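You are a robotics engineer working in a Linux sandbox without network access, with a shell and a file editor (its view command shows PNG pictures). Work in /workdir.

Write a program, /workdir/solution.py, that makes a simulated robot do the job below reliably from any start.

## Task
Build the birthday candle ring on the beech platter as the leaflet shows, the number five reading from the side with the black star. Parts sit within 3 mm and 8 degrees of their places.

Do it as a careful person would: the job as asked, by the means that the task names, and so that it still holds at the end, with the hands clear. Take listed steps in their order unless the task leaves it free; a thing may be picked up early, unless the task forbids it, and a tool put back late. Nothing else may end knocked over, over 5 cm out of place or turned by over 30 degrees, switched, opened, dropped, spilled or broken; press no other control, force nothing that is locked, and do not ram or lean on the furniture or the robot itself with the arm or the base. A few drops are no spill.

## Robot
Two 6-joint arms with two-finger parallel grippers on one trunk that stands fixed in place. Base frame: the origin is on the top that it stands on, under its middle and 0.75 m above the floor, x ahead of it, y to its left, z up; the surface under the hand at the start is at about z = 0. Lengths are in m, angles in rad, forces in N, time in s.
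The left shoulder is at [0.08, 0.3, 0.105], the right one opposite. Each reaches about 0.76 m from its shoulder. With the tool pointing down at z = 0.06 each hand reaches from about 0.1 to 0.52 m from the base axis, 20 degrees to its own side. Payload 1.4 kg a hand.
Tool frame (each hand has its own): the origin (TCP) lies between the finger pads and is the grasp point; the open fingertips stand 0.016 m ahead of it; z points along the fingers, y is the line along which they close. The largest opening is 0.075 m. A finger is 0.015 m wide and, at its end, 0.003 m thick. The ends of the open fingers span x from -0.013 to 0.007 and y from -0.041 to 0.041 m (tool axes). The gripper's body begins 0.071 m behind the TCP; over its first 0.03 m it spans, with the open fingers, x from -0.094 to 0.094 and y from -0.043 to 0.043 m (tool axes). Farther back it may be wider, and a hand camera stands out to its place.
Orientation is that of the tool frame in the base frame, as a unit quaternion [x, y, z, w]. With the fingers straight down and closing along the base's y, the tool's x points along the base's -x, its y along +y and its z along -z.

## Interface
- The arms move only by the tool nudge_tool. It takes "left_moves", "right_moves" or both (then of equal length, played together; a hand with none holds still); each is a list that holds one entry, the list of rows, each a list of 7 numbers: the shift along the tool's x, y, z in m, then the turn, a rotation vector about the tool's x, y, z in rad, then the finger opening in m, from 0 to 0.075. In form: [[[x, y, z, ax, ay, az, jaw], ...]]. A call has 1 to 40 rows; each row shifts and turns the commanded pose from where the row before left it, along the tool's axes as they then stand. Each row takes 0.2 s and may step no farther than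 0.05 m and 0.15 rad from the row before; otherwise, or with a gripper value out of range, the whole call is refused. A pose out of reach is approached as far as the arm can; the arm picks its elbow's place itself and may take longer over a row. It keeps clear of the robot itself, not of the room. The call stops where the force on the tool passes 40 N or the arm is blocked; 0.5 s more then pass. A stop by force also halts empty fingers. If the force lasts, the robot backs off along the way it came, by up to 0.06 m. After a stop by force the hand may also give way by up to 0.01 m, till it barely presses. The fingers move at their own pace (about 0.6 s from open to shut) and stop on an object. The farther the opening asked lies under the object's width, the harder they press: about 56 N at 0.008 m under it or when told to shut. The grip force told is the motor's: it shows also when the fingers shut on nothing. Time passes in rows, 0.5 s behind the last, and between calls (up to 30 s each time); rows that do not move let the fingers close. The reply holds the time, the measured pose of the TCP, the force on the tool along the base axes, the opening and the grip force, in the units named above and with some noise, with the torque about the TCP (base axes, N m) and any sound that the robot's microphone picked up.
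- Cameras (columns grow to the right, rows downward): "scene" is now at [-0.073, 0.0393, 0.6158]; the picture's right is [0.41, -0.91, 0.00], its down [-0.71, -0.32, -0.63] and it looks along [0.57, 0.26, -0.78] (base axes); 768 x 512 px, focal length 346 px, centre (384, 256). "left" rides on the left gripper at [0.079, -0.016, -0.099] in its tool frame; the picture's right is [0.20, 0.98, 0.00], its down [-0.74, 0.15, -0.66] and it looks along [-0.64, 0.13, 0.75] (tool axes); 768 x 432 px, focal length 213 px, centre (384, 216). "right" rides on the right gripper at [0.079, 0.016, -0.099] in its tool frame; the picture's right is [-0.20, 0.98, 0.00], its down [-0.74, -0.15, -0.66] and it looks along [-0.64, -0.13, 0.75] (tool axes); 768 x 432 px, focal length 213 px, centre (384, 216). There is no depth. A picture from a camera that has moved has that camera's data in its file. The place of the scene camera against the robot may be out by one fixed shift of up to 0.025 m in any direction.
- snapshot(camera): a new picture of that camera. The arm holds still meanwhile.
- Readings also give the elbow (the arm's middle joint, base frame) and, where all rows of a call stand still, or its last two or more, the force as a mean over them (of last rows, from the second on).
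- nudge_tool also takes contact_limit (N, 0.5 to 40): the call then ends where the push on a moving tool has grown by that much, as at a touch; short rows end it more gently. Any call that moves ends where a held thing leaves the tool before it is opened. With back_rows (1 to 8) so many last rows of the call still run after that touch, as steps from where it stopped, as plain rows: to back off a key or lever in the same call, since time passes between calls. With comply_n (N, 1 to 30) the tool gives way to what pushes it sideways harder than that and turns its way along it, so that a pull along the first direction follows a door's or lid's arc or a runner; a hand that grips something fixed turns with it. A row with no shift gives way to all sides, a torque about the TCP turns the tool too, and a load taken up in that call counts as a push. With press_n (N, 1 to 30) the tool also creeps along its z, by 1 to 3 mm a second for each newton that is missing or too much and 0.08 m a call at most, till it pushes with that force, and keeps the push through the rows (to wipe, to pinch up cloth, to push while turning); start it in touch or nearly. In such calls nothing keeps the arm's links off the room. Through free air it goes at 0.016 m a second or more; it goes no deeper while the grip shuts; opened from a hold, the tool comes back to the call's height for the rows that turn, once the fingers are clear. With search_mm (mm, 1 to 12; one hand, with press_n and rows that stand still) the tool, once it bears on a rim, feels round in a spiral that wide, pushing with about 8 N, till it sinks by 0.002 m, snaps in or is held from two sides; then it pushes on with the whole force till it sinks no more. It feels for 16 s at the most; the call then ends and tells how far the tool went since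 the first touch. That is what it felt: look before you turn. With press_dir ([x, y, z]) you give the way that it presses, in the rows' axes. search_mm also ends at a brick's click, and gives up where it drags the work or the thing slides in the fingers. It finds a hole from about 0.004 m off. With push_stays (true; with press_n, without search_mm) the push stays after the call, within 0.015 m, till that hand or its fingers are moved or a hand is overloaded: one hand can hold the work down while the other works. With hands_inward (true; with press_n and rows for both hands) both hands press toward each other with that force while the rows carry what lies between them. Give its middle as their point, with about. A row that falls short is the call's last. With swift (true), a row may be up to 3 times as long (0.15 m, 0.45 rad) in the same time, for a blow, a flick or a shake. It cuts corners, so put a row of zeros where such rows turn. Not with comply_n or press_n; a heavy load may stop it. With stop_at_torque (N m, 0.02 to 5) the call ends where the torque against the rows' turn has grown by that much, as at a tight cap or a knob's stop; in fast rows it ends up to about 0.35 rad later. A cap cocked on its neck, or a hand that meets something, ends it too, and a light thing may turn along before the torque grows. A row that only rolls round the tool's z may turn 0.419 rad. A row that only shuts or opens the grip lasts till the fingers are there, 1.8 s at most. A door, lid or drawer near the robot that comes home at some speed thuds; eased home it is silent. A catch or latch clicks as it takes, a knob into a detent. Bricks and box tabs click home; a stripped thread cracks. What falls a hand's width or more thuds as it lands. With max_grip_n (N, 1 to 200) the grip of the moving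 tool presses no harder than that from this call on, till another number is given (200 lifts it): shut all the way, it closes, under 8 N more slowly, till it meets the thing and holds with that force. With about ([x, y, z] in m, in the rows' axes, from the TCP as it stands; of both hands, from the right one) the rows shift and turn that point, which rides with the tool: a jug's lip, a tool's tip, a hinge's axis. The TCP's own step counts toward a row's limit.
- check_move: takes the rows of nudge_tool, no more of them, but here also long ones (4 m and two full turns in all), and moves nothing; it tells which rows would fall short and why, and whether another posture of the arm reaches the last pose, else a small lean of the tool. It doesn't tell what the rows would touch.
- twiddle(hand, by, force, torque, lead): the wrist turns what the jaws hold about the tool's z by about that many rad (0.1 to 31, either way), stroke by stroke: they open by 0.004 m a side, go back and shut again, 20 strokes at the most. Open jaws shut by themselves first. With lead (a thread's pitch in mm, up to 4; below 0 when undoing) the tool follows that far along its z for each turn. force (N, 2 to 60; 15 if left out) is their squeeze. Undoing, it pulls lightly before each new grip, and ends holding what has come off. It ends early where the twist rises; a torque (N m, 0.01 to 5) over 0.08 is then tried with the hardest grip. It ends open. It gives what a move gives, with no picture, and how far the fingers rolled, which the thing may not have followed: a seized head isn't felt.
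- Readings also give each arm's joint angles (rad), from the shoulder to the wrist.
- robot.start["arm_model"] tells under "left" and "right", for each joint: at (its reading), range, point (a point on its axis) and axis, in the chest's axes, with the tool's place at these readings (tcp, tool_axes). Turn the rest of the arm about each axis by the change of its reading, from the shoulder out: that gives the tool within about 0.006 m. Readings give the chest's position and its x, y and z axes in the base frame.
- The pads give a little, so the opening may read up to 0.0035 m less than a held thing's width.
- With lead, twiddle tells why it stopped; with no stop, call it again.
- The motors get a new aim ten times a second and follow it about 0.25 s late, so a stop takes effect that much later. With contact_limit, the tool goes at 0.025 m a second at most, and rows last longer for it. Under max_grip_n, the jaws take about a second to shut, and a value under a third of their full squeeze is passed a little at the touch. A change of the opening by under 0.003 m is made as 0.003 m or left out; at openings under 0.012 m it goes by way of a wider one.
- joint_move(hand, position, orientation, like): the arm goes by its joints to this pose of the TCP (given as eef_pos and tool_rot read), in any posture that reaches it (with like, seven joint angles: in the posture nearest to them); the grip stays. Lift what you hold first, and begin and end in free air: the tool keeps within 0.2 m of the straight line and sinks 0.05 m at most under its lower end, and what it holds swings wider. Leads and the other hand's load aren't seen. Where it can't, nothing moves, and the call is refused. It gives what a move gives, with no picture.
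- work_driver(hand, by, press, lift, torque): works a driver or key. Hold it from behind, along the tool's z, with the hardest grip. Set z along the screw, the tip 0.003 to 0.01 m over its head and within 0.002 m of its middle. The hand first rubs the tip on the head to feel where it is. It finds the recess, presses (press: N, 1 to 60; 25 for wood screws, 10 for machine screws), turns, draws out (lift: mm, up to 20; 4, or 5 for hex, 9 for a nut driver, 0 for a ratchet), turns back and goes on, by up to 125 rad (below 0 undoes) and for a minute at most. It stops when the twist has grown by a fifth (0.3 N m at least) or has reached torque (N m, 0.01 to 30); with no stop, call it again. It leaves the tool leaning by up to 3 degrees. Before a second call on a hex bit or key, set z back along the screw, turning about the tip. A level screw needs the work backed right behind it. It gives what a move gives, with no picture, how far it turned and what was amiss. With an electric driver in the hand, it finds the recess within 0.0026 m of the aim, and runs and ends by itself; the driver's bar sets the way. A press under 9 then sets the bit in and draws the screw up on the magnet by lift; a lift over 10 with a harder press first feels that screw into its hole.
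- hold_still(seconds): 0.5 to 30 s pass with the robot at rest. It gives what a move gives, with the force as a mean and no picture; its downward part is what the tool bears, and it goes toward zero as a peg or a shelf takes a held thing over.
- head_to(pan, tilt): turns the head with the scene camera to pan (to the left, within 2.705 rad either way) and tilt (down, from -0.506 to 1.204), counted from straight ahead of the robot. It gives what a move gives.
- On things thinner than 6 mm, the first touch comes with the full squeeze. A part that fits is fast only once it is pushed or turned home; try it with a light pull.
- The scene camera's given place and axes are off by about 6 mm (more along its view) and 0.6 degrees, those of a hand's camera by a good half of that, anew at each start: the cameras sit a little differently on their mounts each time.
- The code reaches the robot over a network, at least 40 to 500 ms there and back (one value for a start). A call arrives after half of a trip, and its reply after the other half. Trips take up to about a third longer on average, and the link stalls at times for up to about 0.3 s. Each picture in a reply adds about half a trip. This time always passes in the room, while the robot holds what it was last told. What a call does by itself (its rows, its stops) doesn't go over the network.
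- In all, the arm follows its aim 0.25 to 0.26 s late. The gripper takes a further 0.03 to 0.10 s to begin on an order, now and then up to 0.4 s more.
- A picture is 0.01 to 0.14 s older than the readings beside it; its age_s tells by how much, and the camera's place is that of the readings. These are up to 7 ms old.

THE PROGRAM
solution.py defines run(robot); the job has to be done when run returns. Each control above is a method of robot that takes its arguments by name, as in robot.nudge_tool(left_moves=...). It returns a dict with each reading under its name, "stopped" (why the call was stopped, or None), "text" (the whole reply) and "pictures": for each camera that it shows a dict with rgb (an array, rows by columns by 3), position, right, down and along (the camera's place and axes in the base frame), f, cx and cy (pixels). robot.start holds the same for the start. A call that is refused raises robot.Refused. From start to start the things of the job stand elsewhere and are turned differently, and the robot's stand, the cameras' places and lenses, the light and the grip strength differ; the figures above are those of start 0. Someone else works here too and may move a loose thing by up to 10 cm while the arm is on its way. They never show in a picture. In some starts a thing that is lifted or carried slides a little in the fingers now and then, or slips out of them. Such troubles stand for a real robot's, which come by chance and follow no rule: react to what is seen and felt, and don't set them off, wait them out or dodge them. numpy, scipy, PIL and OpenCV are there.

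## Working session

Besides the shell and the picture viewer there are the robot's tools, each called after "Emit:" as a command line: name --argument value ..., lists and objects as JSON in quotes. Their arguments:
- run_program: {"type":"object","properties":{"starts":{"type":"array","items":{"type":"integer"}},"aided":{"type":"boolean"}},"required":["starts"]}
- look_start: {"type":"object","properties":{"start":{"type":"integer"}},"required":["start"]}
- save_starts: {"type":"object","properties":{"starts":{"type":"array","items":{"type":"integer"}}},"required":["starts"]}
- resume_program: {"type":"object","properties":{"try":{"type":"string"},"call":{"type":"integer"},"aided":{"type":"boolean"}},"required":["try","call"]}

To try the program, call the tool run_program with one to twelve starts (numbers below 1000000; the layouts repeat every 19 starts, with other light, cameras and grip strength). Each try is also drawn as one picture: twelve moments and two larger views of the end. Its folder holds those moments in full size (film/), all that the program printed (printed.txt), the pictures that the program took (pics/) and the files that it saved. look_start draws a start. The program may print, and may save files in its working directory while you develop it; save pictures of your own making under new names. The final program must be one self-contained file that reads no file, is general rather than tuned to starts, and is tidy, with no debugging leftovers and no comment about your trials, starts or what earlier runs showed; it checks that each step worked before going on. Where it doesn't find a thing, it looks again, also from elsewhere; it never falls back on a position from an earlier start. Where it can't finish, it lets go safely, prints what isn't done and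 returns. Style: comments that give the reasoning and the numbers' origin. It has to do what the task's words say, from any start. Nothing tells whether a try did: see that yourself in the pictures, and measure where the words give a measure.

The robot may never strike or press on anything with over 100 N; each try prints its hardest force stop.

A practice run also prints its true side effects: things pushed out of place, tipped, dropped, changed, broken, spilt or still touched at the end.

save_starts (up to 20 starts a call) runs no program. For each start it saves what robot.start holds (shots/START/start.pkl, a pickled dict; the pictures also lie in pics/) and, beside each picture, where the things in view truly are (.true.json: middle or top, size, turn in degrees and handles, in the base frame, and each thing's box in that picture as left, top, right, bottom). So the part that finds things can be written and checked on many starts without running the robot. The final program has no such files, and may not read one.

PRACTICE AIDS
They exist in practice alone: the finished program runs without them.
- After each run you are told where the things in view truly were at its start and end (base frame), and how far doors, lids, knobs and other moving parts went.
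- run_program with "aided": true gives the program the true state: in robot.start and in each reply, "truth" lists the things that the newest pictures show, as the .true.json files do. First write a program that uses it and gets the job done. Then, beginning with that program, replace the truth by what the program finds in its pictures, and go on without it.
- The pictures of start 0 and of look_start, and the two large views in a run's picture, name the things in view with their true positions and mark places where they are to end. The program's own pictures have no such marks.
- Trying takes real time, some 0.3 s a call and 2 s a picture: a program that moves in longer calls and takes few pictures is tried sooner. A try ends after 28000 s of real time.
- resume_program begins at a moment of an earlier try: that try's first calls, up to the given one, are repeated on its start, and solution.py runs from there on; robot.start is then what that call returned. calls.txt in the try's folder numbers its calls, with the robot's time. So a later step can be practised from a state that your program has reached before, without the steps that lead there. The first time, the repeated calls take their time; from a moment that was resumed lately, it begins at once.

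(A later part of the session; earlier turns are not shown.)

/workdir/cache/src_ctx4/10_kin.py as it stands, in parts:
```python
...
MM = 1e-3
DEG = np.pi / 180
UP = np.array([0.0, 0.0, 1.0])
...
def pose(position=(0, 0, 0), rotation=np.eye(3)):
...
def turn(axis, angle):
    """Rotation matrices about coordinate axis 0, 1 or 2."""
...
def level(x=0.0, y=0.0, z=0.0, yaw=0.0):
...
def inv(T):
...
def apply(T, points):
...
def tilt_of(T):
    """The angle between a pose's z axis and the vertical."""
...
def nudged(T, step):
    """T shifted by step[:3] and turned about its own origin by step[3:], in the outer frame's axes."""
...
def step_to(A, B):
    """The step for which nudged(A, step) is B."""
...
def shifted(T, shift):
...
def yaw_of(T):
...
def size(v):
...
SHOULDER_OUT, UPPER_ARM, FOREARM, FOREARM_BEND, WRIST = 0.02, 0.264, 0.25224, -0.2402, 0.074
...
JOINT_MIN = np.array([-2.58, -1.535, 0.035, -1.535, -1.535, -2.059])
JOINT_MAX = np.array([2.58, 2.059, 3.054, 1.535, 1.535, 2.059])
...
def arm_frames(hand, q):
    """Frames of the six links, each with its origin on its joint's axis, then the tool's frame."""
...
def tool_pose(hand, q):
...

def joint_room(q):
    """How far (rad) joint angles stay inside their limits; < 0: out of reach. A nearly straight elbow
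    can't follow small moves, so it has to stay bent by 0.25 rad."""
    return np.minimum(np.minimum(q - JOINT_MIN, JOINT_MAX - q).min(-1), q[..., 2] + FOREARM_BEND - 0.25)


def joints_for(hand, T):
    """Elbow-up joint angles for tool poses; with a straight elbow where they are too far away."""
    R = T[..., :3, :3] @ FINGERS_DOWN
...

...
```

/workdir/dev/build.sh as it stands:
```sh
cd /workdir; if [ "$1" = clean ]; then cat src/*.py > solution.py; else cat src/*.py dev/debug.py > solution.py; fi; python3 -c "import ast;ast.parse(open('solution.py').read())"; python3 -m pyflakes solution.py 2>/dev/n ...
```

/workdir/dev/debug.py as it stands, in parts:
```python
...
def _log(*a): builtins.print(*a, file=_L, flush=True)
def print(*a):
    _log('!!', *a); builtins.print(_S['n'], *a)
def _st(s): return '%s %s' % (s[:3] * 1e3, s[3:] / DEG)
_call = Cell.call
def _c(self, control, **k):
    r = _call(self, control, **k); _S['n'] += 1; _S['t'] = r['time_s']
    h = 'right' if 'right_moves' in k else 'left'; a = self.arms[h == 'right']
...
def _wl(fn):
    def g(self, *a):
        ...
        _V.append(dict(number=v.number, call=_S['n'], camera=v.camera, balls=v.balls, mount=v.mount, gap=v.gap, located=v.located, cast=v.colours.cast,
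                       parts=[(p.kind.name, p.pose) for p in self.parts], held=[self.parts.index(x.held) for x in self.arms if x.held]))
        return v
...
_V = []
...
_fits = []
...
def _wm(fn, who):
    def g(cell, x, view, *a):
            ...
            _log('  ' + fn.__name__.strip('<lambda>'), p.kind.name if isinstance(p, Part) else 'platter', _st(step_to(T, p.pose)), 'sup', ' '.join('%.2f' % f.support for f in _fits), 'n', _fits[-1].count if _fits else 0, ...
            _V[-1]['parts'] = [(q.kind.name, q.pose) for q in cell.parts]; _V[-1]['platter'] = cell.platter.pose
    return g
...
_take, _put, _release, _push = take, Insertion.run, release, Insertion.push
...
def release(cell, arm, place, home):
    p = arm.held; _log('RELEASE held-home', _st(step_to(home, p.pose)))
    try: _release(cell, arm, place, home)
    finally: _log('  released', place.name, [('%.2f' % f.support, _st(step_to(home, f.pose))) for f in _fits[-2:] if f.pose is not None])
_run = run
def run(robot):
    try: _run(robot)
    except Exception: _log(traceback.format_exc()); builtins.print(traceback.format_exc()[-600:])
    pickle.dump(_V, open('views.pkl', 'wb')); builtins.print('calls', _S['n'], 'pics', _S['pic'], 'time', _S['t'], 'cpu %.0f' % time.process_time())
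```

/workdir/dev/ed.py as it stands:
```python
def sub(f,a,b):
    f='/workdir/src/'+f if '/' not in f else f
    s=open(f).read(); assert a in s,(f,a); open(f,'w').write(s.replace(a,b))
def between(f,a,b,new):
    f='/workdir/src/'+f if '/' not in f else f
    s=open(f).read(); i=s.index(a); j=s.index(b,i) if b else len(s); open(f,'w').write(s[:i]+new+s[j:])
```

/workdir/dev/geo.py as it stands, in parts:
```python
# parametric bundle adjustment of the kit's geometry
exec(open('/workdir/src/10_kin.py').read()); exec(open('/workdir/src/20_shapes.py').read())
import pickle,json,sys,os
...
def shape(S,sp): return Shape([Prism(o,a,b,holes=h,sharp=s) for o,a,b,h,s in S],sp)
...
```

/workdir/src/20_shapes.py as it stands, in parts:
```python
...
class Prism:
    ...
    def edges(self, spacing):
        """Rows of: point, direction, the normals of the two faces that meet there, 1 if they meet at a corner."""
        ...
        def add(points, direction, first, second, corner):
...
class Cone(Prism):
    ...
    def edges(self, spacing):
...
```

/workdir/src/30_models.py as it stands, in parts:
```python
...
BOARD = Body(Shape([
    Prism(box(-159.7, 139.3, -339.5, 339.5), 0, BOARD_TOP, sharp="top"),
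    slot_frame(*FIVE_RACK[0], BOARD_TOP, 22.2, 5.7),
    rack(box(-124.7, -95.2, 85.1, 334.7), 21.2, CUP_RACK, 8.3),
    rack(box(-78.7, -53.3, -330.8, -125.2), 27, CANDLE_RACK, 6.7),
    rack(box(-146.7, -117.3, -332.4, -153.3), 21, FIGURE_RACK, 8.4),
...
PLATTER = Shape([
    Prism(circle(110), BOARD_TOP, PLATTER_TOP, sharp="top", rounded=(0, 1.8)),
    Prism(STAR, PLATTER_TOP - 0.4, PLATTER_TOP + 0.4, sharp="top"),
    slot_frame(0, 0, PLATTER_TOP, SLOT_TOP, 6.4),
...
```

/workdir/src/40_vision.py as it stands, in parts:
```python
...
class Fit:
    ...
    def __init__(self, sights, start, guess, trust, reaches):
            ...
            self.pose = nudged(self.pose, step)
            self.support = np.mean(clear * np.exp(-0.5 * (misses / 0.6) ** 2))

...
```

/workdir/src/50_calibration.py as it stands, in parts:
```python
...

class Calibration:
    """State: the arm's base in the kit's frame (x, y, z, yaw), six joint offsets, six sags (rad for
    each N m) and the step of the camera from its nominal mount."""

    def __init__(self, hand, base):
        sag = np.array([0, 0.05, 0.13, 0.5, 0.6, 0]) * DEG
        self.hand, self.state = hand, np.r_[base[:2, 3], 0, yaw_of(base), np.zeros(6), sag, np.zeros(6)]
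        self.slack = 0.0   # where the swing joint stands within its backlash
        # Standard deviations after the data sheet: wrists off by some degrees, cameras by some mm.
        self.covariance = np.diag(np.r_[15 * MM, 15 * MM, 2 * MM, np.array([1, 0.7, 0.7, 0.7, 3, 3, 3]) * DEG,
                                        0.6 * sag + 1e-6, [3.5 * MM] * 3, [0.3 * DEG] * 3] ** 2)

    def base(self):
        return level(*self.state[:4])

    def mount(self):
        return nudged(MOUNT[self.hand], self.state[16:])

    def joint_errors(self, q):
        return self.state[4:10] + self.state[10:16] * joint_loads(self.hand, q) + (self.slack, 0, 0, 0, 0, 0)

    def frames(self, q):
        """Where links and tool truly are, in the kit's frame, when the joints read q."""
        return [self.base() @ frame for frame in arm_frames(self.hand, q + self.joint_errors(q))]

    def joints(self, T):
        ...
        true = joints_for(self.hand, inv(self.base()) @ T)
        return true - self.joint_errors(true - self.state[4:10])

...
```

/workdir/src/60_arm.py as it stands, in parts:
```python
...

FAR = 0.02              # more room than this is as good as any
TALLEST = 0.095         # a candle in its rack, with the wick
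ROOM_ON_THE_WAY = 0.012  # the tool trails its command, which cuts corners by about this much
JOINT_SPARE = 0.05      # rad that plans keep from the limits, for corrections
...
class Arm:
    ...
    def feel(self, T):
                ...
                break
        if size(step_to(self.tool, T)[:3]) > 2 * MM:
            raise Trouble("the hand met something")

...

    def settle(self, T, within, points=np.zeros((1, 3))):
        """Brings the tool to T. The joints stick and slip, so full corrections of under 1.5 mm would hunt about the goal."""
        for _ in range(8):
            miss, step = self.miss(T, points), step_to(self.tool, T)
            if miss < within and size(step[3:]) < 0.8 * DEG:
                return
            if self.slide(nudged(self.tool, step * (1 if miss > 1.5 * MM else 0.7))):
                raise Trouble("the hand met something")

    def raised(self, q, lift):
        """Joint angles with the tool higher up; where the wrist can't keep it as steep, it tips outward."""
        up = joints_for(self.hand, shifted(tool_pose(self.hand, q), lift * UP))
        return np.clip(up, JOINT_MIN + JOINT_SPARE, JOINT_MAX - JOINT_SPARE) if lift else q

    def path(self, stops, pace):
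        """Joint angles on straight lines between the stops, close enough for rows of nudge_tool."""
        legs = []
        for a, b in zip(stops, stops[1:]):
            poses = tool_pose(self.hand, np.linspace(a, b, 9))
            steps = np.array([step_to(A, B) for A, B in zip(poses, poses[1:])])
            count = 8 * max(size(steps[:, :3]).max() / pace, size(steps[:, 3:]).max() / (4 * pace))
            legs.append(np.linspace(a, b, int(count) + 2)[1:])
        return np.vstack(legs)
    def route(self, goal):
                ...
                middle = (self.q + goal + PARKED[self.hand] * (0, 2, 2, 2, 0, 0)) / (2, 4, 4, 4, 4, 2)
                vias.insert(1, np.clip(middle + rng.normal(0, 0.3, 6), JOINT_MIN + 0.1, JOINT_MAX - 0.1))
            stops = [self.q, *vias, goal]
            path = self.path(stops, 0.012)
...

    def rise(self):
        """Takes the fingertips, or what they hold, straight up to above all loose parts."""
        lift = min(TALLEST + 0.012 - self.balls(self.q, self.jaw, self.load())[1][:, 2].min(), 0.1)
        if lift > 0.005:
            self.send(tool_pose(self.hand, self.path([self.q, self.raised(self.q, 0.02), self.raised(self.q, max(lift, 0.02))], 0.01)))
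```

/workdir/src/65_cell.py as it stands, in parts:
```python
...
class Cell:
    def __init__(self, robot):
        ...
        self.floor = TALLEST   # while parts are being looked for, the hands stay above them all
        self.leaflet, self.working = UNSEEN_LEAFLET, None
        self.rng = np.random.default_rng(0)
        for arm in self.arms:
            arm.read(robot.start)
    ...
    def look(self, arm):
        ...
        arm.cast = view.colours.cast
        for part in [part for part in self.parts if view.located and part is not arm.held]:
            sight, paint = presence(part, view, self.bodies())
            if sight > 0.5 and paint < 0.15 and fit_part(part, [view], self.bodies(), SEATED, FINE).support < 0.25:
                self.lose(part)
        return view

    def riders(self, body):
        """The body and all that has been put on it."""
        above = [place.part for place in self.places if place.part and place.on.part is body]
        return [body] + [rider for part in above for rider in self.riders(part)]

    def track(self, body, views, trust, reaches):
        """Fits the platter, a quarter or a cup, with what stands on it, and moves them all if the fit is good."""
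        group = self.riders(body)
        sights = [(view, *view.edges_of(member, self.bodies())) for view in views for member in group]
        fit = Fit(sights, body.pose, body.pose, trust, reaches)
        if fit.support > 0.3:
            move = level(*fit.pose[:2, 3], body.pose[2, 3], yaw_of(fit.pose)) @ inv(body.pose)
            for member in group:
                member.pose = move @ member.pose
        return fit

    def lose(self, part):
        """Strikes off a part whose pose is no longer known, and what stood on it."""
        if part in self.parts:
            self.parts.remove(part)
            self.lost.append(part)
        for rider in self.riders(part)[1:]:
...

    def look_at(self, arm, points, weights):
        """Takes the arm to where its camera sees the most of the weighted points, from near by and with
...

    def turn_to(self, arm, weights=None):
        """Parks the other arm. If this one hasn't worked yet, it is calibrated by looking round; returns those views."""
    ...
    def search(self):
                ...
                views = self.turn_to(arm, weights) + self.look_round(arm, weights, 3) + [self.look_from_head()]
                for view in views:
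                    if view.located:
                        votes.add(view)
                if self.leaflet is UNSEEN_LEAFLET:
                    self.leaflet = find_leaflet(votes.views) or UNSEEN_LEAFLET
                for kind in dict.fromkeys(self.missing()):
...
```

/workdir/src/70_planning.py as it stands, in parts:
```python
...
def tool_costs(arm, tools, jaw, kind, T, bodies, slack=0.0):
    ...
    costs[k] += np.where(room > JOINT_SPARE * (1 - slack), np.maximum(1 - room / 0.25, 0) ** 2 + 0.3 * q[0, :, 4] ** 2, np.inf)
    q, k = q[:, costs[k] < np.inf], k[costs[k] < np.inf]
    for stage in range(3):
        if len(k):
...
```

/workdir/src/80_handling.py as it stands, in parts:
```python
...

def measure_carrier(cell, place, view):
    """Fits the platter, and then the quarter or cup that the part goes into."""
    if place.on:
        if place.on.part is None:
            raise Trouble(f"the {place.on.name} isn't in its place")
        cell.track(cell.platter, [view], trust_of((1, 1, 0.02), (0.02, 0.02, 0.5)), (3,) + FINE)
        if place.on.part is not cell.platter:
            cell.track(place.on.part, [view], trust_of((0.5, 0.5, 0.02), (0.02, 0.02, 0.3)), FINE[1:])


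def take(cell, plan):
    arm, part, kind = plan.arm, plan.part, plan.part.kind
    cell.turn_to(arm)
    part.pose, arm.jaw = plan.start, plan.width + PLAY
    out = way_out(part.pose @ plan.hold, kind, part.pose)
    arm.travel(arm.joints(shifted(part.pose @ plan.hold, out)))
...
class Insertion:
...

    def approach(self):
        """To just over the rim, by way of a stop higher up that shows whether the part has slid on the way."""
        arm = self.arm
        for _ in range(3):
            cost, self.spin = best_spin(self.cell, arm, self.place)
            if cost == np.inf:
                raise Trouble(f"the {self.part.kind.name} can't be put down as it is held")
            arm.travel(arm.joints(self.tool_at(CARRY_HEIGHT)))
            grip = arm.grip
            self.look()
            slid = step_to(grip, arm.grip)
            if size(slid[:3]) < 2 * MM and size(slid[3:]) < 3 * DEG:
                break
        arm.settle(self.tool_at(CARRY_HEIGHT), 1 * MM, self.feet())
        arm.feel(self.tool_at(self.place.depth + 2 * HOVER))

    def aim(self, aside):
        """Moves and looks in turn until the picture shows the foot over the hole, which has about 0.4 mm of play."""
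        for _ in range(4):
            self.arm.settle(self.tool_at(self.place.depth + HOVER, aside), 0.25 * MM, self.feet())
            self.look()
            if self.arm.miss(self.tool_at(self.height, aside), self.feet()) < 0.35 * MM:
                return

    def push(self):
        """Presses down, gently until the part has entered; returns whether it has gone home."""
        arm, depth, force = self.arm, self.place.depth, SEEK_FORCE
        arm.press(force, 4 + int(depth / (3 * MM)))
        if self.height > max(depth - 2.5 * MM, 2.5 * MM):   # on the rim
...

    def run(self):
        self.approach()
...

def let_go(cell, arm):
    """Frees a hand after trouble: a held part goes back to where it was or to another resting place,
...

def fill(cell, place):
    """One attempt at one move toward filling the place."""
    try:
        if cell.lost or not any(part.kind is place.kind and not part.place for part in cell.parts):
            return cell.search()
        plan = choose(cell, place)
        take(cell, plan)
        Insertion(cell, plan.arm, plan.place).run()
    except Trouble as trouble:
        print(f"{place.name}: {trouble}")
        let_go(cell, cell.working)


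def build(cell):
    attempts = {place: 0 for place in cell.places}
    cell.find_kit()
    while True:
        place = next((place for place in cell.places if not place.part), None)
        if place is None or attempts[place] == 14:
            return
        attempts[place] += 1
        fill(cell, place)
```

```bash
cd /workdir; ls runs/013_start58 runs/013_start58/film | head -40; cp -r src cache/src_ctx5; python3 - <<'E'
exec(open('dev/ed.py').read())
# --- kinematics
between('10_kin.py','def joint_room(q):','def joints_for','''def joint_room(q):
    """How far (rad) joint angles stay inside their limits; < 0: out of reach. A nearly straight elbow can't
    follow small moves: its room is the reach left until it is bent by only 0.2 rad, in forearm lengths."""
    bend = np.maximum(q[..., 2] + FOREARM_BEND, 0)
    return np.minimum(np.minimum(q - JOINT_MIN, JOINT_MAX - q).min(-1), (bend ** 2 - 0.2 ** 2) / 4)


''')
# --- calibration
between('50_calibration.py','class Calibration:','    def frames(self, q):','''class Calibration:
    """State: the step of the arm's base from its first estimate in the kit's frame, six joint offsets,
    six sags (rad for each N m) and the step of the camera from its nominal mount."""

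    def __init__(self, hand, base):
        sag = np.array([0, 0.05, 0.13, 0.5, 0.6, 0]) * DEG
        self.hand, self.first_base, self.state = hand, level(*base[:2, 3], 0, yaw_of(base)), np.r_[np.zeros(12), sag, np.zeros(6)]
        self.slack = 0.0   # where the swing joint stands within its backlash
        # Standard deviations after the data sheet: wrists off by some degrees, cameras by some mm.
        self.covariance = np.diag(np.r_[15 * MM, 15 * MM, 4 * MM, np.array([0.5, 0.7, 1, 0.7, 0.7, 0.7, 3, 3, 3]) * DEG,
                                        0.6 * sag + 1e-6, [3.5 * MM] * 3, [0.3 * DEG] * 3] ** 2)

    def base(self):
        return nudged(self.first_base, self.state[:6])

    def mount(self):
        return nudged(MOUNT[self.hand], self.state[18:])

    def joint_errors(self, q):
        return self.state[6:12] + self.state[12:18] * joint_loads(self.hand, q) + (self.slack, 0, 0, 0, 0, 0)

''')
sub('50_calibration.py','''        return [self.base() @ frame for frame in arm_frames(self.hand, q + self.joint_errors(q))]''','''        base = self.base()
        return [base @ frame for frame in arm_frames(self.hand, q + self.joint_errors(q))]''')
sub('50_calibration.py','self.state[4:10])','self.state[6:12])')
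# --- arm
sub('60_arm.py','''

FAR = 0.02 ''','''

class Contact(Trouble):
    def __init__(self):
        super().__init__("the hand met something")


FAR = 0.02 ''')
sub('60_arm.py','''> 2 * MM:
            raise Trouble("the hand met something")''','''> 2 * MM:
            raise Contact()''')
between('60_arm.py','    def settle(self','    def path(self','''    def settle(self, T, within, points=np.zeros((1, 3))):
        """Brings the tool to T. The joints stick and slip, so full corrections of under 1.5 mm would hunt about the goal."""
        for _ in range(6):
            miss, step = self.miss(T, points), step_to(self.tool, T)
            if miss < within and size(step[3:]) < 0.8 * DEG:
                return
            if self.slide(nudged(self.tool, step * (1 if miss > 1.5 * MM else 0.7))) or self.force[2] > 1.5 * TOUCH:
                raise Contact()

    def raised(self, q, lift):
        """Joint angles with the TCP higher up. Where the joints need it, the hand tips about the TCP, in the
        arm's plane, and comes in toward the shoulder."""
        if not lift:
            return q
        tips, inward = np.mgrid[-20 * DEG:70 * DEG:2.5 * DEG, 0:0.09:0.004].reshape(2, -1)
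        tool, plane = tool_pose(self.hand, q), turn(2, q[0])
        up = joints_for(self.hand, pose(tool[:3, 3] + lift * UP - inward[:, None] * plane[:, 0],
                                        plane @ turn(1, -tips) @ plane.T @ tool[:3, :3]))
        lack = np.maximum(JOINT_SPARE - joint_room(up), 0)
        return up[np.argmin(lack / 0.001 + np.abs(tips) / (30 * DEG) + inward / 0.01)]

''')
sub('60_arm.py','''                vias.insert(1, np.clip(middle + rng.normal(0, 0.3, 6), JOINT_MIN + 0.1, JOINT_MAX - 0.1))
''','''                vias.insert(1, self.raised(np.clip(middle + rng.normal(0, 0.3, 6), JOINT_MIN, JOINT_MAX), 0.01))
''')
sub('60_arm.py','''            if joint_room(np.array(vias)).min() > 0 and \\
                    (self.clearance(path, self.jaw, bodies, load) >= np.minimum(needed, ROOM_ON_THE_WAY)).all():''','''            if (self.clearance(path, self.jaw, bodies, load) >= np.minimum(needed, ROOM_ON_THE_WAY)).all():''')
between('60_arm.py','    def rise(self):',None,'''    def rise(self):
        """Takes the fingertips, or what they hold, straight up to above all loose parts."""
        lift = min(TALLEST + 0.012 - self.balls(self.q, self.jaw, self.load())[1][:, 2].min(), 0.1)
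        if lift > 0.005:
            self.send(tool_pose(self.hand, self.path([self.raised(self.q, h) for h in np.linspace(0, lift, 5)], 0.01)))
''')
E
grep -n "state\[" src/*.py dev/*.py | grep -v cal1 | cut -c1-150; cat dev/t10.py dev/all8.sh; cat runs/013_start58/calls.txt | head -5
```

```text
runs/013_start58:
calls.txt
film
film.png
log.txt
pics
printed.txt
solution.py
views.pkl

runs/013_start58/film:
00_0s.png
01_32s.png
02_60s.png
03_130s.png
04_158s.png
05_223s.png
06_284s.png
07_396s.png
08_491s.png
09_671s.png
10_786s.png
11_875s.png
src/50_calibration.py:40:        return nudged(self.first_base, self.state[:6])
src/50_calibration.py:43:        return nudged(MOUNT[self.hand], self.state[18:])
src/50_calibration.py:46:        return self.state[6:12] + self.state[12:18] * joint_loads(self.hand, q) + (self.slack, 0, 0, 0, 0, 0)
src/50_calibration.py:56:        return true - self.joint_errors(true - self.state[6:12])
dev/survey_run.py:16:    cell=Cell(R()); views=[cell.find_kit()]; print('kit',cell.calibration.state[:4]*1e3,'true',inv(level(*truth[0]['centre'][:2],
dev/survey_run.py:26:    print(cell.calibration.state[:4]*1e3,cell.calibration._of(arm.hand)/[[DEG],[DEG],[MM]])
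dev/t1.py:23:save('a',ims); print(cal.state[:4],cal._of('right')/[[DEG],[DEG],[MM]])
dev/t5.py:11:    print(st,' '.join(o),v is not None,(arm.calibration.state[:3]-inv(K)[:3,3])*1e3,round(time.time()-t))
dev/t6.py:9:            cal.state=s0.copy(); cal.state[idx]+=x*sd[idx]; cams=None
dev/t6.py:12:                c=(cal.state-s0)[:3].copy(); cal.state[:3]=s0[:3]; cams=cal.camera(h,joints_for(h,shifted(Ts,c)))
# offline planning of the whole job
exec(open('/workdir/dev/lib.py').read())
def offline_cell(st):
    vs,things,K=load_views(st); cell=Cell(Replay(st)); cell.base=inv(K); cell.floor=0; byname={k.name:k for k in KN.values()}
    for a in cell.arms: a.calibration=Calibration(a.hand,cell.base)
    cell.parts=[Part(byname[n],T) for n,T in pickle.load(open(f'cache/parts_{st}.pkl','rb'))]
    if st==26: cell.parts.append(Part(CUP,level(-.179,.331)))
    cell.leaflet=Body(LEAFLET,pickle.load(open(f'cache/leaf_{st}.pkl','rb'))); cell.working=min(cell.arms,key=lambda a:size(apply(cell.base,ARM_BASE[a.hand]))); return cell
if __name__=='__main__':
  for st in map(int,sys.argv[1:]):
    cell=offline_cell(st); t=time.time(); o=[]
    for place in leaflet_steps():
        for k in range(3):
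            C=[p for p in cell.parts if p.kind is place.kind and not p.place]
            P=[(plan_move(cell,p,place,cell.obstacles(p),False),p) for p in C]; P=[x for x in P if x[0] and x[0].cost<7]
            if not P: P=[x for x in [(plan_move(cell,p,place,cell.obstacles(p)),p) for p in C] if x[0]]
            if not P: o.append(place.kind.name[:3]+':NONE'); p=C[0]; p.pose=place.pose; break
            pl,p=min(P,key=lambda x:x[0].cost); cell.working=pl.arm; pl.arm.pictures=9; p.pose=pl.place.pose
            o.append('%s%s%.1f%s'%(place.kind.name[:3],pl.arm.hand[0].upper(),pl.cost,'' if pl.place is place else '>'+pl.place.name))
            if pl.place is place: break
        p.place=place; place.part=p
    print(st,' '.join(o),round(time.time()-t),flush=True)
export OMP_NUM_THREADS=1 OPENBLAS_NUM_THREADS=1
python3 dev/$1.py $(seq 19 28) > /tmp/a.txt 2>&1 & python3 dev/$1.py $(seq 29 37) > /tmp/b.txt 2>&1; wait; cat /tmp/a.txt /tmp/b.txt
1 5.7 s nudge_tool
2 11.7 s nudge_tool
3 12.1 s snapshot
4 18.1 s nudge_tool
5 18.5 s snapshot
```

```bash
cd /workdir; python3 - <<'E'
exec(open('dev/ed.py').read())
# --- cell
sub('65_cell.py','''        self.leaflet, self.working = UNSEEN_LEAFLET, None
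''','''        self.leaflet, self.working = UNSEEN_LEAFLET, None
        self.mishaps = []      # poses of the tool at which something went wrong
''')
between('65_cell.py','    def track(self','    def lose(self','''    def track(self, body, views, trust, reaches):
        """Fits the platter, a quarter or a cup, with what stands on it; if the fit is good, moves them all and returns True."""
        group = self.riders(body)
        sights = [(view, *view.edges_of(member, self.bodies())) for view in views for member in group]
        fit = Fit(sights, body.pose, body.pose, trust, reaches)
        if fit.support > 0.35:
            move = level(*fit.pose[:2, 3], body.pose[2, 3], yaw_of(fit.pose)) @ np.linalg.inv(body.pose)
            for member in group:
                member.pose = move @ member.pose
        return fit.support > 0.35

    def track_platter(self, views):
        return any(self.track(self.platter, views, trust_of((shift, shift, 0.02), (0.02, 0.02, shift / 2)), reaches)
                   for shift, reaches in ((1, (3,) + FINE), (10, COARSE + FINE)))

''')
between('65_cell.py','    def look_at(self','    def turn_to(self','''    def look_at(self, arm, points, weights, earlier):
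        """Takes the arm to where its camera sees the most of the weighted points, from near by, from another
        side than the earlier views and with enough of the kit in the picture to locate it, and looks."""
        q = self.rng.uniform((-2, -0.9, 0.9, 0.5, -0.7, -1.9), (2, 1.0, 2.6, 1.48, 0.7, 1.9), (6000, 6))
        tools = arm.calibration.frames(q)[-1]
        lowest = 0.11 if arm.pictures > 2 else 0.14   # uncalibrated, the tool may be 25 mm off
        usable = (tools[:, 2, 3] > lowest) & (tools[:, 2, 3] < 0.22) & (tilt_of(tools) > 130 * DEG)
        q, cameras = q[usable], tools[usable] @ MOUNT[arm.hand]

        def worth(points):
            """1 for a point seen steeply from 0.25 m or less, falling off beyond; 0 behind the hand or outside."""
            x, y, z = np.moveaxis(apply(inv(cameras), points), -1, 0)
            seen = (np.abs(x) < 1.5 * z) & (np.abs(y) < 0.9 * z) & ((y < -0.25 * z) | (np.abs(x) > 0.85 * z))
            distance = size(np.stack([x, y, z], -1))
            return seen * np.minimum(0.25 / distance, 1) ** 2 * np.minimum(1.25 * cameras[:, 2, 3:] / distance, 1)

        kit = worth(np.r_[BOARD.shape.points, PLATTER.points][::60]).mean(1)
        merit = worth(points) @ weights * np.minimum(kit / 0.3, 1) ** 2 * (1 - 0.05 * np.abs(q - arm.q).max(1))
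        for view in earlier:
            merit *= 1 - 0.6 * np.exp(-(size(cameras[:, :3, 3] - view.eye) / 0.1) ** 2)
        q = q[np.argsort(-merit)[:150]]
        for goal in q[arm.clearance(q, arm.jaw, self.obstacles(), arm.load()) > 0.015][:3]:
            try:
                arm.travel(goal)
                return self.look(arm)
            except Trouble:
                continue
        raise Trouble("no place to look from")

    def look_round(self, arm, weights, count):
        """Located views of the ground; its weights fall where it has been seen well."""
        views = []
        while sum(view.located for view in views) < count and len(views) < count + 3:
            views.append(self.look_at(arm, GROUND, weights, views))
            weights *= 1 - 0.8 * views[-1].shows(GROUND) * sharpness(views[-1], GROUND)
        return [view for view in views if view.located]

''')
sub('65_cell.py','''                for view in views:
                    if view.located:
                        votes.add(view)
''','''                for view in views:
                    if view.located:
                        votes.add(view)
                self.track_platter(votes.views)
''')
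sub('40_vision.py','self.support = np.mean(clear * np.exp(-0.5 * (misses / 0.6) ** 2))','self.support = float(np.mean(clear * np.exp(-0.5 * (misses / 0.6) ** 2)))')
# --- planning
sub('70_planning.py','''    q, k = q[:, costs[k] < np.inf], k[costs[k] < np.inf]
    for stage''','''    for mishap in arm.cell.mishaps:   # another try had better be made another way
        alike = np.einsum("nij,ij->n", tools[k, :3, :3], mishap[:3, :3]) > 1 + 2 * np.cos(20 * DEG)
        costs[k] += alike & (size(tools[k, :3, 3] - mishap[:3, 3]) < 0.04)
    q, k = q[:, costs[k] < np.inf], k[costs[k] < np.inf]
    for stage''')
# --- handling
between('80_handling.py','def measure_carrier','def take(','''def measure_carrier(cell, place, view):
    """Fits the platter, and then the quarter or cup that the part goes into."""
    if place.on is None:
        return
    carrier = place.on.part
    if not cell.track_platter([view]):
        raise Trouble("the platter isn't where it was")
    if carrier and carrier is not cell.platter:
        if not cell.track(carrier, [view], trust_of((0.5, 0.5, 0.02), (0.02, 0.02, 0.3)), FINE[1:]):
            cell.doubt(carrier, view)
    if place.on.part is None:
        raise Trouble(f"the {place.on.name} isn't in its place")


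''')
between('80_handling.py','    def approach(self):','    def push(self):','''    def approach(self):
        """To just over the rim, by way of a stop higher up that shows whether the part has slid on the way.
        A quarter comes down 4 mm outside its place, as there are only 2 mm between it and its neighbours."""
        arm = self.arm
        aside = self.place.pose[:3, 0] * 4 * MM * (self.place.kind in QUARTERS and self.place.depth > 0)
        for _ in range(3):
            cost, self.spin = best_spin(self.cell, arm, self.place)
            if cost == np.inf:
                raise Trouble(f"the {self.part.kind.name} can't be put down as it is held")
            arm.travel(arm.joints(self.tool_at(CARRY_HEIGHT, aside)))
            grip = arm.grip
            self.look()
            slid = step_to(grip, arm.grip)
            if size(slid[:3]) < 2 * MM and size(slid[3:]) < 3 * DEG:
                break
        arm.settle(self.tool_at(CARRY_HEIGHT, aside), 1 * MM, self.feet())
        arm.feel(self.tool_at(self.place.depth + 2 * HOVER, aside))

    def aim(self, aside):
        """Moves and looks in turn until the picture shows the foot over the hole, which has about 0.4 mm of
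        play. A small move is good to about as much."""
        for _ in range(3):
            self.arm.settle(self.tool_at(self.place.depth + HOVER, aside), 0.35 * MM, self.feet())
            self.look()
            if self.arm.miss(self.tool_at(self.height, aside), self.feet()) < (0.55 if self.place.depth else 2) * MM:
                return

''')
between('80_handling.py','    def run(self):','def let_go','''    def lift_to(self, height):
        self.arm.slide(shifted(self.arm.tool, (height - self.height) * UP), 0.004)

    def run(self):
        over_hole = False
        for attempt in range(10):
            try:
                if not over_hole:
                    self.approach()
                # If true aim doesn't do it, the aim goes round the hole in a widening spiral.
                self.aim(0.4 * MM * np.sqrt(max(attempt - 1, 0)) * turn(2, 2.4 * attempt)[:, 0])
            except Contact:
                if attempt > 2:
                    raise
                over_hole = False
                self.lift_to(CARRY_HEIGHT + 5 * MM)
                continue
            if self.push() or not self.place.depth:
                return release(self.cell, self.arm, self.place, self.home)
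            over_hole = True
            self.lift_to(self.place.depth + HOVER)
        raise Trouble(f"the {self.part.kind.name} doesn't go in")


def is_seated(cell, part, place, views):
    """Whether the pictures show the part home in the place."""
    fit = fit_part(part, views, cell.bodies(), trust_of((0.3, 0.3, 3), (1, 1, 4)), (4, 3) + FINE)
    return fit.support > 0.35 and place.takes(fit.pose)


def release(cell, arm, place, home):
    """Lets go, draws back and sees whether the part stands in the place; if that isn't sure, it is struck off."""
    part = arm.held
    arm.open(arm.jaw + PLAY)
    part.pose = home
    try:
        arm.slide(shifted(arm.tool, way_out(arm.tool, part.kind, home)), 0.008)
        view = cell.look(arm)
        if place not in cell.places:
            return measure(cell, part, view)
        measure_carrier(cell, place, view)
        if part not in cell.parts or not is_seated(cell, part, place, [view]):
            raise Trouble("it isn't seen to stand as it should")
    except Trouble:
        cell.lose(part)
        raise
    part.pose = fit_part(part, [view], cell.bodies(), trust_of((0.7, 0.7, 0.1), (0.2, 0.2, 3)), FINE).pose
    place.part, part.place = part, place


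''')
between('80_handling.py','def fill(cell',None,'''def fill(cell, place):
    """One attempt at one move toward filling the place."""
    try:
        if cell.lost or not any(part.kind is place.kind and not part.place for part in cell.parts):
            return cell.search()
        plan = choose(cell, place)
        take(cell, plan)
        Insertion(cell, plan.arm, plan.place).run()
    except Trouble as trouble:
        print(f"{place.name}: {trouble}")
        cell.mishaps.append(cell.working.tool)
        let_go(cell, cell.working)


def inspect(cell):
    """Looks at the finished ring from three sides and strikes off what isn't seen in its place."""
    cell.working.rise()
    views = cell.look_round(cell.working, 1.0 * (size((GROUND - cell.platter.middle)[:, :2]) < 0.12), 3)
    if not cell.track_platter(views):
        raise Trouble("the ring can't be checked")
    for place in cell.places:
        if place.part and not is_seated(cell, place.part, place, views):
            cell.lose(place.part)


def build(cell):
    """Fills the places in their order, going back to any whose part has come out again."""
    attempts = {place: 0 for place in cell.places}
    cell.find_kit()
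    while True:
        if all(place.part for place in cell.places):
            inspect(cell)
        place = next((place for place in cell.places if not place.part), None)
        if place is None or attempts[place] == 12:
            return
        attempts[place] += 1
        fill(cell, place)
''')
between('65_cell.py','        for part in [part for part in self.parts if view.located','    def riders','''        for part in [part for part in self.parts if view.located and part is not arm.held]:
            self.doubt(part, view)
        return view

    def doubt(self, part, view):
        """Strikes off a part that would be in plain sight, but shows neither its paint nor its edges."""
        sight, paint = presence(part, view, self.bodies())
        if sight > 0.5 and paint < 0.15 and fit_part(part, [view], self.bodies(), SEATED, FINE).support < 0.25:
            self.lose(part)

''')
E
sed -n '/def measure_carrier/,/^def take/p' src/80_handling.py
```

```text
def measure_carrier(cell, place, view):
    """Fits the platter, and then the quarter or cup that the part goes into."""
    if place.on is None:
        return
    carrier = place.on.part
    if not cell.track_platter([view]):
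        raise Trouble("the platter isn't where it was")
    if carrier and carrier is not cell.platter:
        if not cell.track(carrier, [view], trust_of((0.5, 0.5, 0.02), (0.02, 0.02, 0.3)), FINE[1:]):
            cell.doubt(carrier, view)
    if place.on.part is None:
        raise Trouble(f"the {place.on.name} isn't in its place")


def take(cell, plan):
```

```bash
cd /workdir; python3 - <<'E'
exec(open('dev/ed.py').read())
between('80_handling.py','def measure_carrier','def take(','''def measure_carrier(cell, place, view):
    """Fits the platter, and then the quarter or cup that the part goes into."""
    if place.on is None:
        return
    if not cell.track_platter([view]):
        raise Trouble("the platter isn't where it was")
    if place.on.part is None:
        raise Trouble(f"the {place.on.name} isn't in its place")
    if place.on.part is not cell.platter:
        cell.track(place.on.part, [view], trust_of((0.5, 0.5, 0.02), (0.02, 0.02, 0.3)), FINE[1:])


''')
between('65_cell.py','        for part in [part for part in self.parts if view.located','    def riders','''        for part in [part for part in self.parts if view.located and part is not arm.held]:
            sight, paint = presence(part, view, self.bodies())
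            if sight > 0.5 and paint < 0.15 and fit_part(part, [view], self.bodies(), SEATED, FINE).support < 0.25:
                self.lose(part)
        return view

''')
import re
for st,nmax in ((57,42),(58,84),(59,66),(68,69),(60,30)):
    n=0; P=[];C=[];R=[];K=[]
    for l in open(f'runs/013_start{st}/log.txt'):
        m=re.match(r'  look c\d+ p(\d+) sup(\S+)',l)
        if m: n=int(m[1]); K.append(float(m[2]))
        if n>nmax: break
        m=re.search(r'easure_carrier.* sup (.*) n ',l)
        if m: s=list(map(float,m[1].split())); P.append(s[0]); C+=s[1:]
        m=re.search(r"released (\w+).*?\('(\S+)'",l)
        if m: R.append(m[1][:3]+m[2])
    print(st,'cam',min(K),'platter',min(P),max(P),'carrier',C and (min(C),max(C)),' '.join(R))
E
grep -n "LOSE tree" -B6 runs/013_start68/log.txt | cut -c1-170 | head; sed -n '/PUT yellow/,/PUT top/p' runs/013_start60/log.txt | cut -c1-170 | head -30
```

```text
57 cam 0.62 platter 0.6 0.71 carrier [] red0.85 yel0.86
58 cam 0.53 platter 0.51 0.76 carrier (0.63, 0.82) red0.77 yel0.81 blu0.78 gre0.72 fiv0.57 cup0.80 cup0.62 cup0.79
59 cam 0.59 platter 0.57 0.81 carrier (0.72, 0.86) red0.82 yel0.82 blu0.82 gre0.77 fiv0.64 cup0.88 cup0.74 cup0.84
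68 cam 0.48 platter 0.56 0.85 carrier (0.77, 0.93) red0.79 yel0.83 blu0.81 gre0.72 fiv0.75 cup0.90 cup0.77 cup0.85 cup0.86
60 cam 0.64 platter 0.57 0.7 carrier [] red0.82 top0.88
611-SEARCH ['cup']
612-   c425 t616 l rows30  tool[-94.5 -94.2 155.7] gap34.8 F[ 0.8 -1.8  2. ]  
613-  look c426 p78 sup0.77 n2116 blur0.93 trim [ 1.1 -1.   0.3] [ 0.3 -0.3 -0.3] cpu0.4 
614-   c427 t620 l rows16  tool[-120.1    0.   141.8] gap34.8 F[-0.5 -2.8 -2.2]  
615-  look c428 p79 sup0.71 n2195 blur0.95 trim [-1.2  0.2 -1. ] [-0.3 -0.3  0.1] cpu0.5 
616-   c429 t623 l rows8  tool[-178.1   -6.7  173.6] gap34.8 F[ 1.6 -1.2 -1.5]  
617:LOSE tree [-131.9 -242.9   37.3] None
PUT yellow quarter [ 53.6 -53.6  29.2] rim 34.2
   c78 t154 l rows19  tool[ 54.1 -58.7  78.2] foot[ 51.5 -51.8  57.4] gap34.2 F[-0.7 -0.5  1.5]  
  look c79 p21 sup0.73 n1389 blur0.92 trim [-0.  -0.7  0.6] [ 0.  -0.1 -0.2] cpu0.4 
  air   yellow quarter [0. 0. 0.] [-0. -0. -0.] sup 0.69 0.69 n 413 at [ 51.7 -52.4  57.7] tilt 0.2
  easure_carrier platter [-0. -0.  0.] [0.  0.  0.1] sup 0.70 n 659 at [-0.1  0.2  0. ] tilt 0.0
   c80 t156 l rows1  tool[ 55.1 -60.6  74.3] foot[ 52.5 -53.6  53.5] gap34.2 F[-0.4  0.9  1.3]  
   c81 t157 l rows1  tool[ 55.5 -60.2  74.7] foot[ 52.9 -53.2  53.9] gap34.2 F[-1.8 -0.9 -1.4]  
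   c82 t158 l rows4 {'contact_limit': 10} tool[ 55.7 -59.9  61. ] foot[ 53.2 -52.9  40.2] gap34.2 F[-1.8  0.2  5.7]  
   c83 t159 l rows1  tool[ 55.4 -60.3  59. ] foot[ 52.9 -53.2  38.2] gap34.2 F[ 1.9 -0.7 17.6]  
   c84 t160 l rows1  tool[ 55.4 -61.2  58.7] foot[ 52.7 -54.2  37.9] gap34.2 F[-2.8 -4.7 21.5]  
   c85 t161 l rows1  tool[ 55.3 -61.1  58.4] foot[ 52.6 -54.1  37.6] gap34.2 F[-1.3 -3.8 24.3]  
   c86 t162 l rows1  tool[ 54.7 -60.9  56.6] foot[ 52.1 -54.   35.7] gap34.2 F[-1.5 -1.6 24.6]  
   c87 t163 l rows1  tool[ 54.9 -60.9  56.1] foot[ 52.2 -54.   35.2] gap34.2 F[-3.  -1.9 23.4]  
   c88 t164 l rows1  tool[ 55.1 -60.7  56.4] foot[ 52.4 -53.8  35.5] gap34.2 F[-4.  -4.2 23.1]  
   c89 t165 l rows1  tool[ 55.6 -59.7  56.8] foot[ 53.  -52.7  36. ] gap34.2 F[-2.1 -1.3 24.9]  
   c90 t166 l rows1  tool[ 55.6 -60.2  56.3] foot[ 53.  -53.2  35.5] gap34.2 F[-2.1 -0.4 25.2]  
  look c91 p22 sup0.70 n1355 blur0.92 trim [ 0.4 -0.2  3.9] [ 0.1 -0.6 -0.2] cpu0.3 
  air   yellow quarter [1.1 1.1 1.3] [ 4.4 -4.3  0. ] sup 0.22 0.73 n 413 at [ 55.1 -51.8  40.5] tilt 6.6
  easure_carrier platter [-0.   0.1  0. ] [0.  0.  0.1] sup 0.67 n 617 at [-0.1  0.3  0. ] tilt 0.0
   c92 t168 l rows2  tool[ 56.3 -60.5  57.6] foot[ 53.4 -53.8  37.6] gap34.5 F[-2.2 -3.  26.1]  
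   c93 t169 l rows1  tool[ 55.  -59.9  56.3] foot[ 51.9 -53.4  36.3] gap34.5 F[-1.4 -2.8 27. ]  
   c94 t170 l rows1  tool[ 55.5 -59.4  56.1] foot[ 52.4 -52.8  36.2] gap34.5 F[-2.8  0.5 28.3]  
   c95 t171 l rows1  tool[ 55.1 -59.9  56. ] foot[ 52.1 -53.3  36. ] gap34.5 F[-0.4  0.  29.8]  
   c96 t172 l rows1  tool[ 55.3 -60.   55.7] foot[ 52.2 -53.4  35.8] gap34.5 F[-4.1 -1.7 30.4]  
   c97 t173 l rows1  tool[ 55.5 -60.3  55.9] foot[ 52.4 -53.7  35.9] gap34.5 F[-0.2 -1.2 30.2]  
   c98 t174 l rows1  tool[ 55.6 -60.3  55.7] foot[ 52.4 -53.8  35.7] gap34.5 F[-5.4 -1.6 31.1]  
   c99 t174 l rows1  tool[ 55.7 -60.1  55.6] foot[ 52.5 -53.6  35.6] gap34.5 F[-5.  -4.  30.4]  
  look c100 p23 sup0.68 n1389 blur0.92 trim [2.1 0.4 6.5] [ 0.1 -1.1 -0.2] cpu0.4 
  air   yellow quarter [1.4 1.5 0.2] [ 4.9 -4.9  0.2] sup 0.22 0.62 n 382 at [ 56.2 -51.2  39.2] tilt 6.9
  easure_carrier platter [0.1 0.1 0. ] [0.  0.  0.1] sup 0.66 n 647 at [-0.   0.4  0. ] tilt 0.0
```

```bash
cd /workdir; python3 - <<'E'
exec(open('dev/ed.py').read())
sub('dev/debug.py',"""    r = _call(self, control, **k); _S['n'] += 1""","""    if _S['n'] > 1500 or _S.get('tr', 0) > 9: raise RuntimeError('dev abort')
    r = _call(self, control, **k); _S['n'] += 1""")
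sub('dev/debug.py',"""    _log('!!', *a);""","""    _S['tr'] = _S.get('tr', 0) + 1; _log('!!', *a);""")
between('dev/debug.py',"    try: _release(cell, arm, place, home)","_run = run","""    _release(cell, arm, place, home)
_is = is_seated
def is_seated(cell, part, place, views):
    ok = _is(cell, part, place, views); f = _fits[-1]; m = step_to(place.kind.alike(place.pose, f.pose), f.pose)
    _log('  seated', place.name, ok, 'sup %.2f n %d' % (f.support, f.count), _st(m))
    if len(views) > 1:
        N = cell.platter.pose; q = place; chain = np.eye(4)
        while q.on: chain = q.seat @ chain; q = q.on
        m = step_to(place.kind.alike(N @ chain, f.pose), f.pose); _S.setdefault('worst', []).append((size(m[:3]) * 1e3, size(m[3:]) / DEG, place.name))
    return ok
""")
sub('dev/debug.py',"""    pickle.dump(_V,""","""    if 'worst' in _S: w = _S['worst'][-18:]; builtins.print('worst %.1f mm %s;' % max(w)[::2], '%.1f deg %s' % max(x[1:] for x in w))
    pickle.dump(_V,""")
sub('dev/debug.py',"held=[self.parts.index(x.held) for x in self.arms if x.held]))","platter=self.platter.pose, held=[self.parts.index(x.held) for x in self.arms if x.held]))")
sub('dev/debug.py',"            _V[-1]['parts'] = ","            _V[-1]['held'] = [cell.parts.index(x.held) for x in cell.arms if x.held]; _V[-1]['parts'] = ")
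sub('dev/t10.py','for place in leaflet_steps():','for place in cell.places:')
E
sh dev/build.sh; time sh dev/all8.sh t10
```

```text
2174 solution.py
19 redL1.7 yelL1.4 bluL3.0 greL1.4 fivL24.3>top fivL13.8>top fivL1.4 cupL0.6 cupL0.6 cupL0.6 cupL1.5 cupL1.6 floL1.5 treL1.0 heaL0.9 canL0.8 canL0.8 canL0.8 canL1.1 canL1.7 58
20 redL1.5 yelL2.5 bluL1.5 greL1.6 fivL1.6 cupL0.6 cupL0.6 cupL0.6 cupL1.2 cupL3.8 floL0.9 treL1.0 heaL1.2 canL0.8 canL0.8 canL0.8 canL0.8 canL0.8 32
21 redL1.4 yelL1.6 bluL1.4 greL1.4 fivL1.5 cupL0.6 cupL0.6 cupL0.6 cupL0.6 cupL0.6 floL1.0 treL1.0 heaL0.9 canL0.8 canL0.8 canL0.8 canL0.8 canL0.8 37
22 redL1.4 yelL1.5 bluL1.4 greL1.4 fivL1.3 cupL0.6 cupL0.6 cupL3.9 cupL9.6>top cupL3.9 cupL11.6>top cupL3.9 floL0.9 treL1.0 heaL0.9 canL0.8 canL0.8 canL0.8 canL0.8 canL0.8 41
23 redL1.5 yelL1.5 bluL1.9 greL1.4 fivL1.3 cupL0.6 cupL0.6 cupL0.6 cupL0.6 cupL0.6 floL1.1 treL1.0 heaL0.9 canL0.8 canL0.8 canL0.8 canL0.8 canL0.8 41
24 redL1.4 yelL2.5 bluL1.5 greL1.5 fivL1.6 cupL0.6 cupL0.6 cupL0.9 cupL3.9 cupL3.8 floL0.9 treL1.0 heaL0.9 canL0.8 canL0.8 canL0.8 canL0.8 canL0.8 35
25 redL1.4 yelL1.6 bluL1.4 greL1.5 fivL1.5 cupL0.6 cupL0.6 cupL0.6 cupL0.6 cupL12.7>top cupL3.8 floL0.9 treL1.0 heaL0.9 canL0.8 canL0.8 canL0.8 canL0.8 canL0.8 46
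26 redL3.2 yelL1.6 bluR3.1 greL2.0 fivL1.4 cupL0.6 cupL0.9 cupL1.1 cupL10.1>top cupL4.0 cupL10.3>top cupL3.8 floR1.7 treR1.0 heaR1.6 canL1.3 canL1.3 canL1.8 canR1.3 canR0.8 47
27 redL1.4 yelL2.5 bluL1.5 greL1.5 fivL1.6 cupL0.6 cupL0.6 cupL0.6 cupL1.7 cupL3.8 floL0.9 treL1.0 heaL0.9 canL0.8 canL0.8 canL0.8 canL0.8 canL0.8 31
28 redL1.5 yelL1.5 bluL1.6 greL1.4 fivL1.3 cupL0.6 cupL0.6 cupL0.6 cupL0.6 cupL0.6 floL0.9 treL1.0 heaL0.9 canL0.8 canL0.8 canL0.8 canL0.8 canL0.8 39
29 redL1.5 yelL1.5 bluL1.5 greL1.5 fivL1.3 cupL0.6 cupL0.6 cupL0.6 cupL3.8 cupL3.8 floL0.9 treL1.0 heaL1.3 canL0.8 canL0.8 canL0.8 canL0.8 canL0.8 40
30 redL1.5 yelL2.7 bluL1.3 greL1.6 fivL1.5 cupL0.6 cupL0.6 cupL0.6 cupL0.7 cupL1.4 floL0.9 treL1.0 heaL0.9 canL0.8 canL0.8 canL0.8 canL0.8 canL0.8 32
31 redL1.4 yelL1.7 bluL1.6 greL1.5 fivL1.4 cupL0.6 cupL0.6 cupL0.6 cupL0.6 cupL0.6 floL0.9 treL1.0 heaL0.9 canL0.8 canL0.8 canL0.8 canL0.8 canL0.8 39
32 redL1.5 yelL1.5 bluL1.5 greL1.5 fivL1.4 cupL0.6 cupL0.6 cupL0.6 cupL0.7 cupL4.0 floL1.5 treL1.0 heaL0.9 canL0.8 canL0.8 canL0.8 canL0.8 canL0.8 36
33 redL1.5 yelL2.5 bluL1.9 greL1.6 fivL1.6 cupL0.6 cupL0.6 cupL0.6 cupL0.6 cupL4.4 floL0.9 treL1.0 heaL0.9 canL0.8 canL0.8 canL0.8 canL0.8 canL0.8 30
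34 redL1.5 yelL2.6 bluL1.4 greL1.6 fivL1.5 cupL0.6 cupL0.6 cupL0.6 cupL0.6 cupL0.8 floL0.9 treL1.0 heaL0.9 canL0.8 canL0.8 canL0.8 canL0.8 canL0.8 37
35 redL2.0 yelL1.5 bluL1.5 greL1.4 fivL1.3 cupL0.6 cupL0.6 cupL0.9 cupL3.9 cupL11.6>top cupL3.9 floL0.9 treL1.0 heaL0.9 canL0.8 canL0.8 canL0.8 canL0.8 canL0.8 42
36 redL1.5 yelL1.6 bluL1.9 greL1.5 fivL1.7 cupL0.6 cupL0.6 cupL0.6 cupL0.6 cupL0.6 floL0.9 treL1.0 heaL0.9 canL0.8 canL0.8 canL0.8 canL0.8 canL0.8 40
37 redL1.4 yelL1.4 bluL1.5 greL1.4 fivL1.3 cupL0.6 cupL0.6 cupL0.6 cupL0.6 cupL0.7 floL0.9 treL1.0 heaL0.9 canL0.8 canL0.8 canL0.8 canL0.8 canL0.8 44
real	6m50.897s
user	11m8.173s
sys	1m16.171s
```

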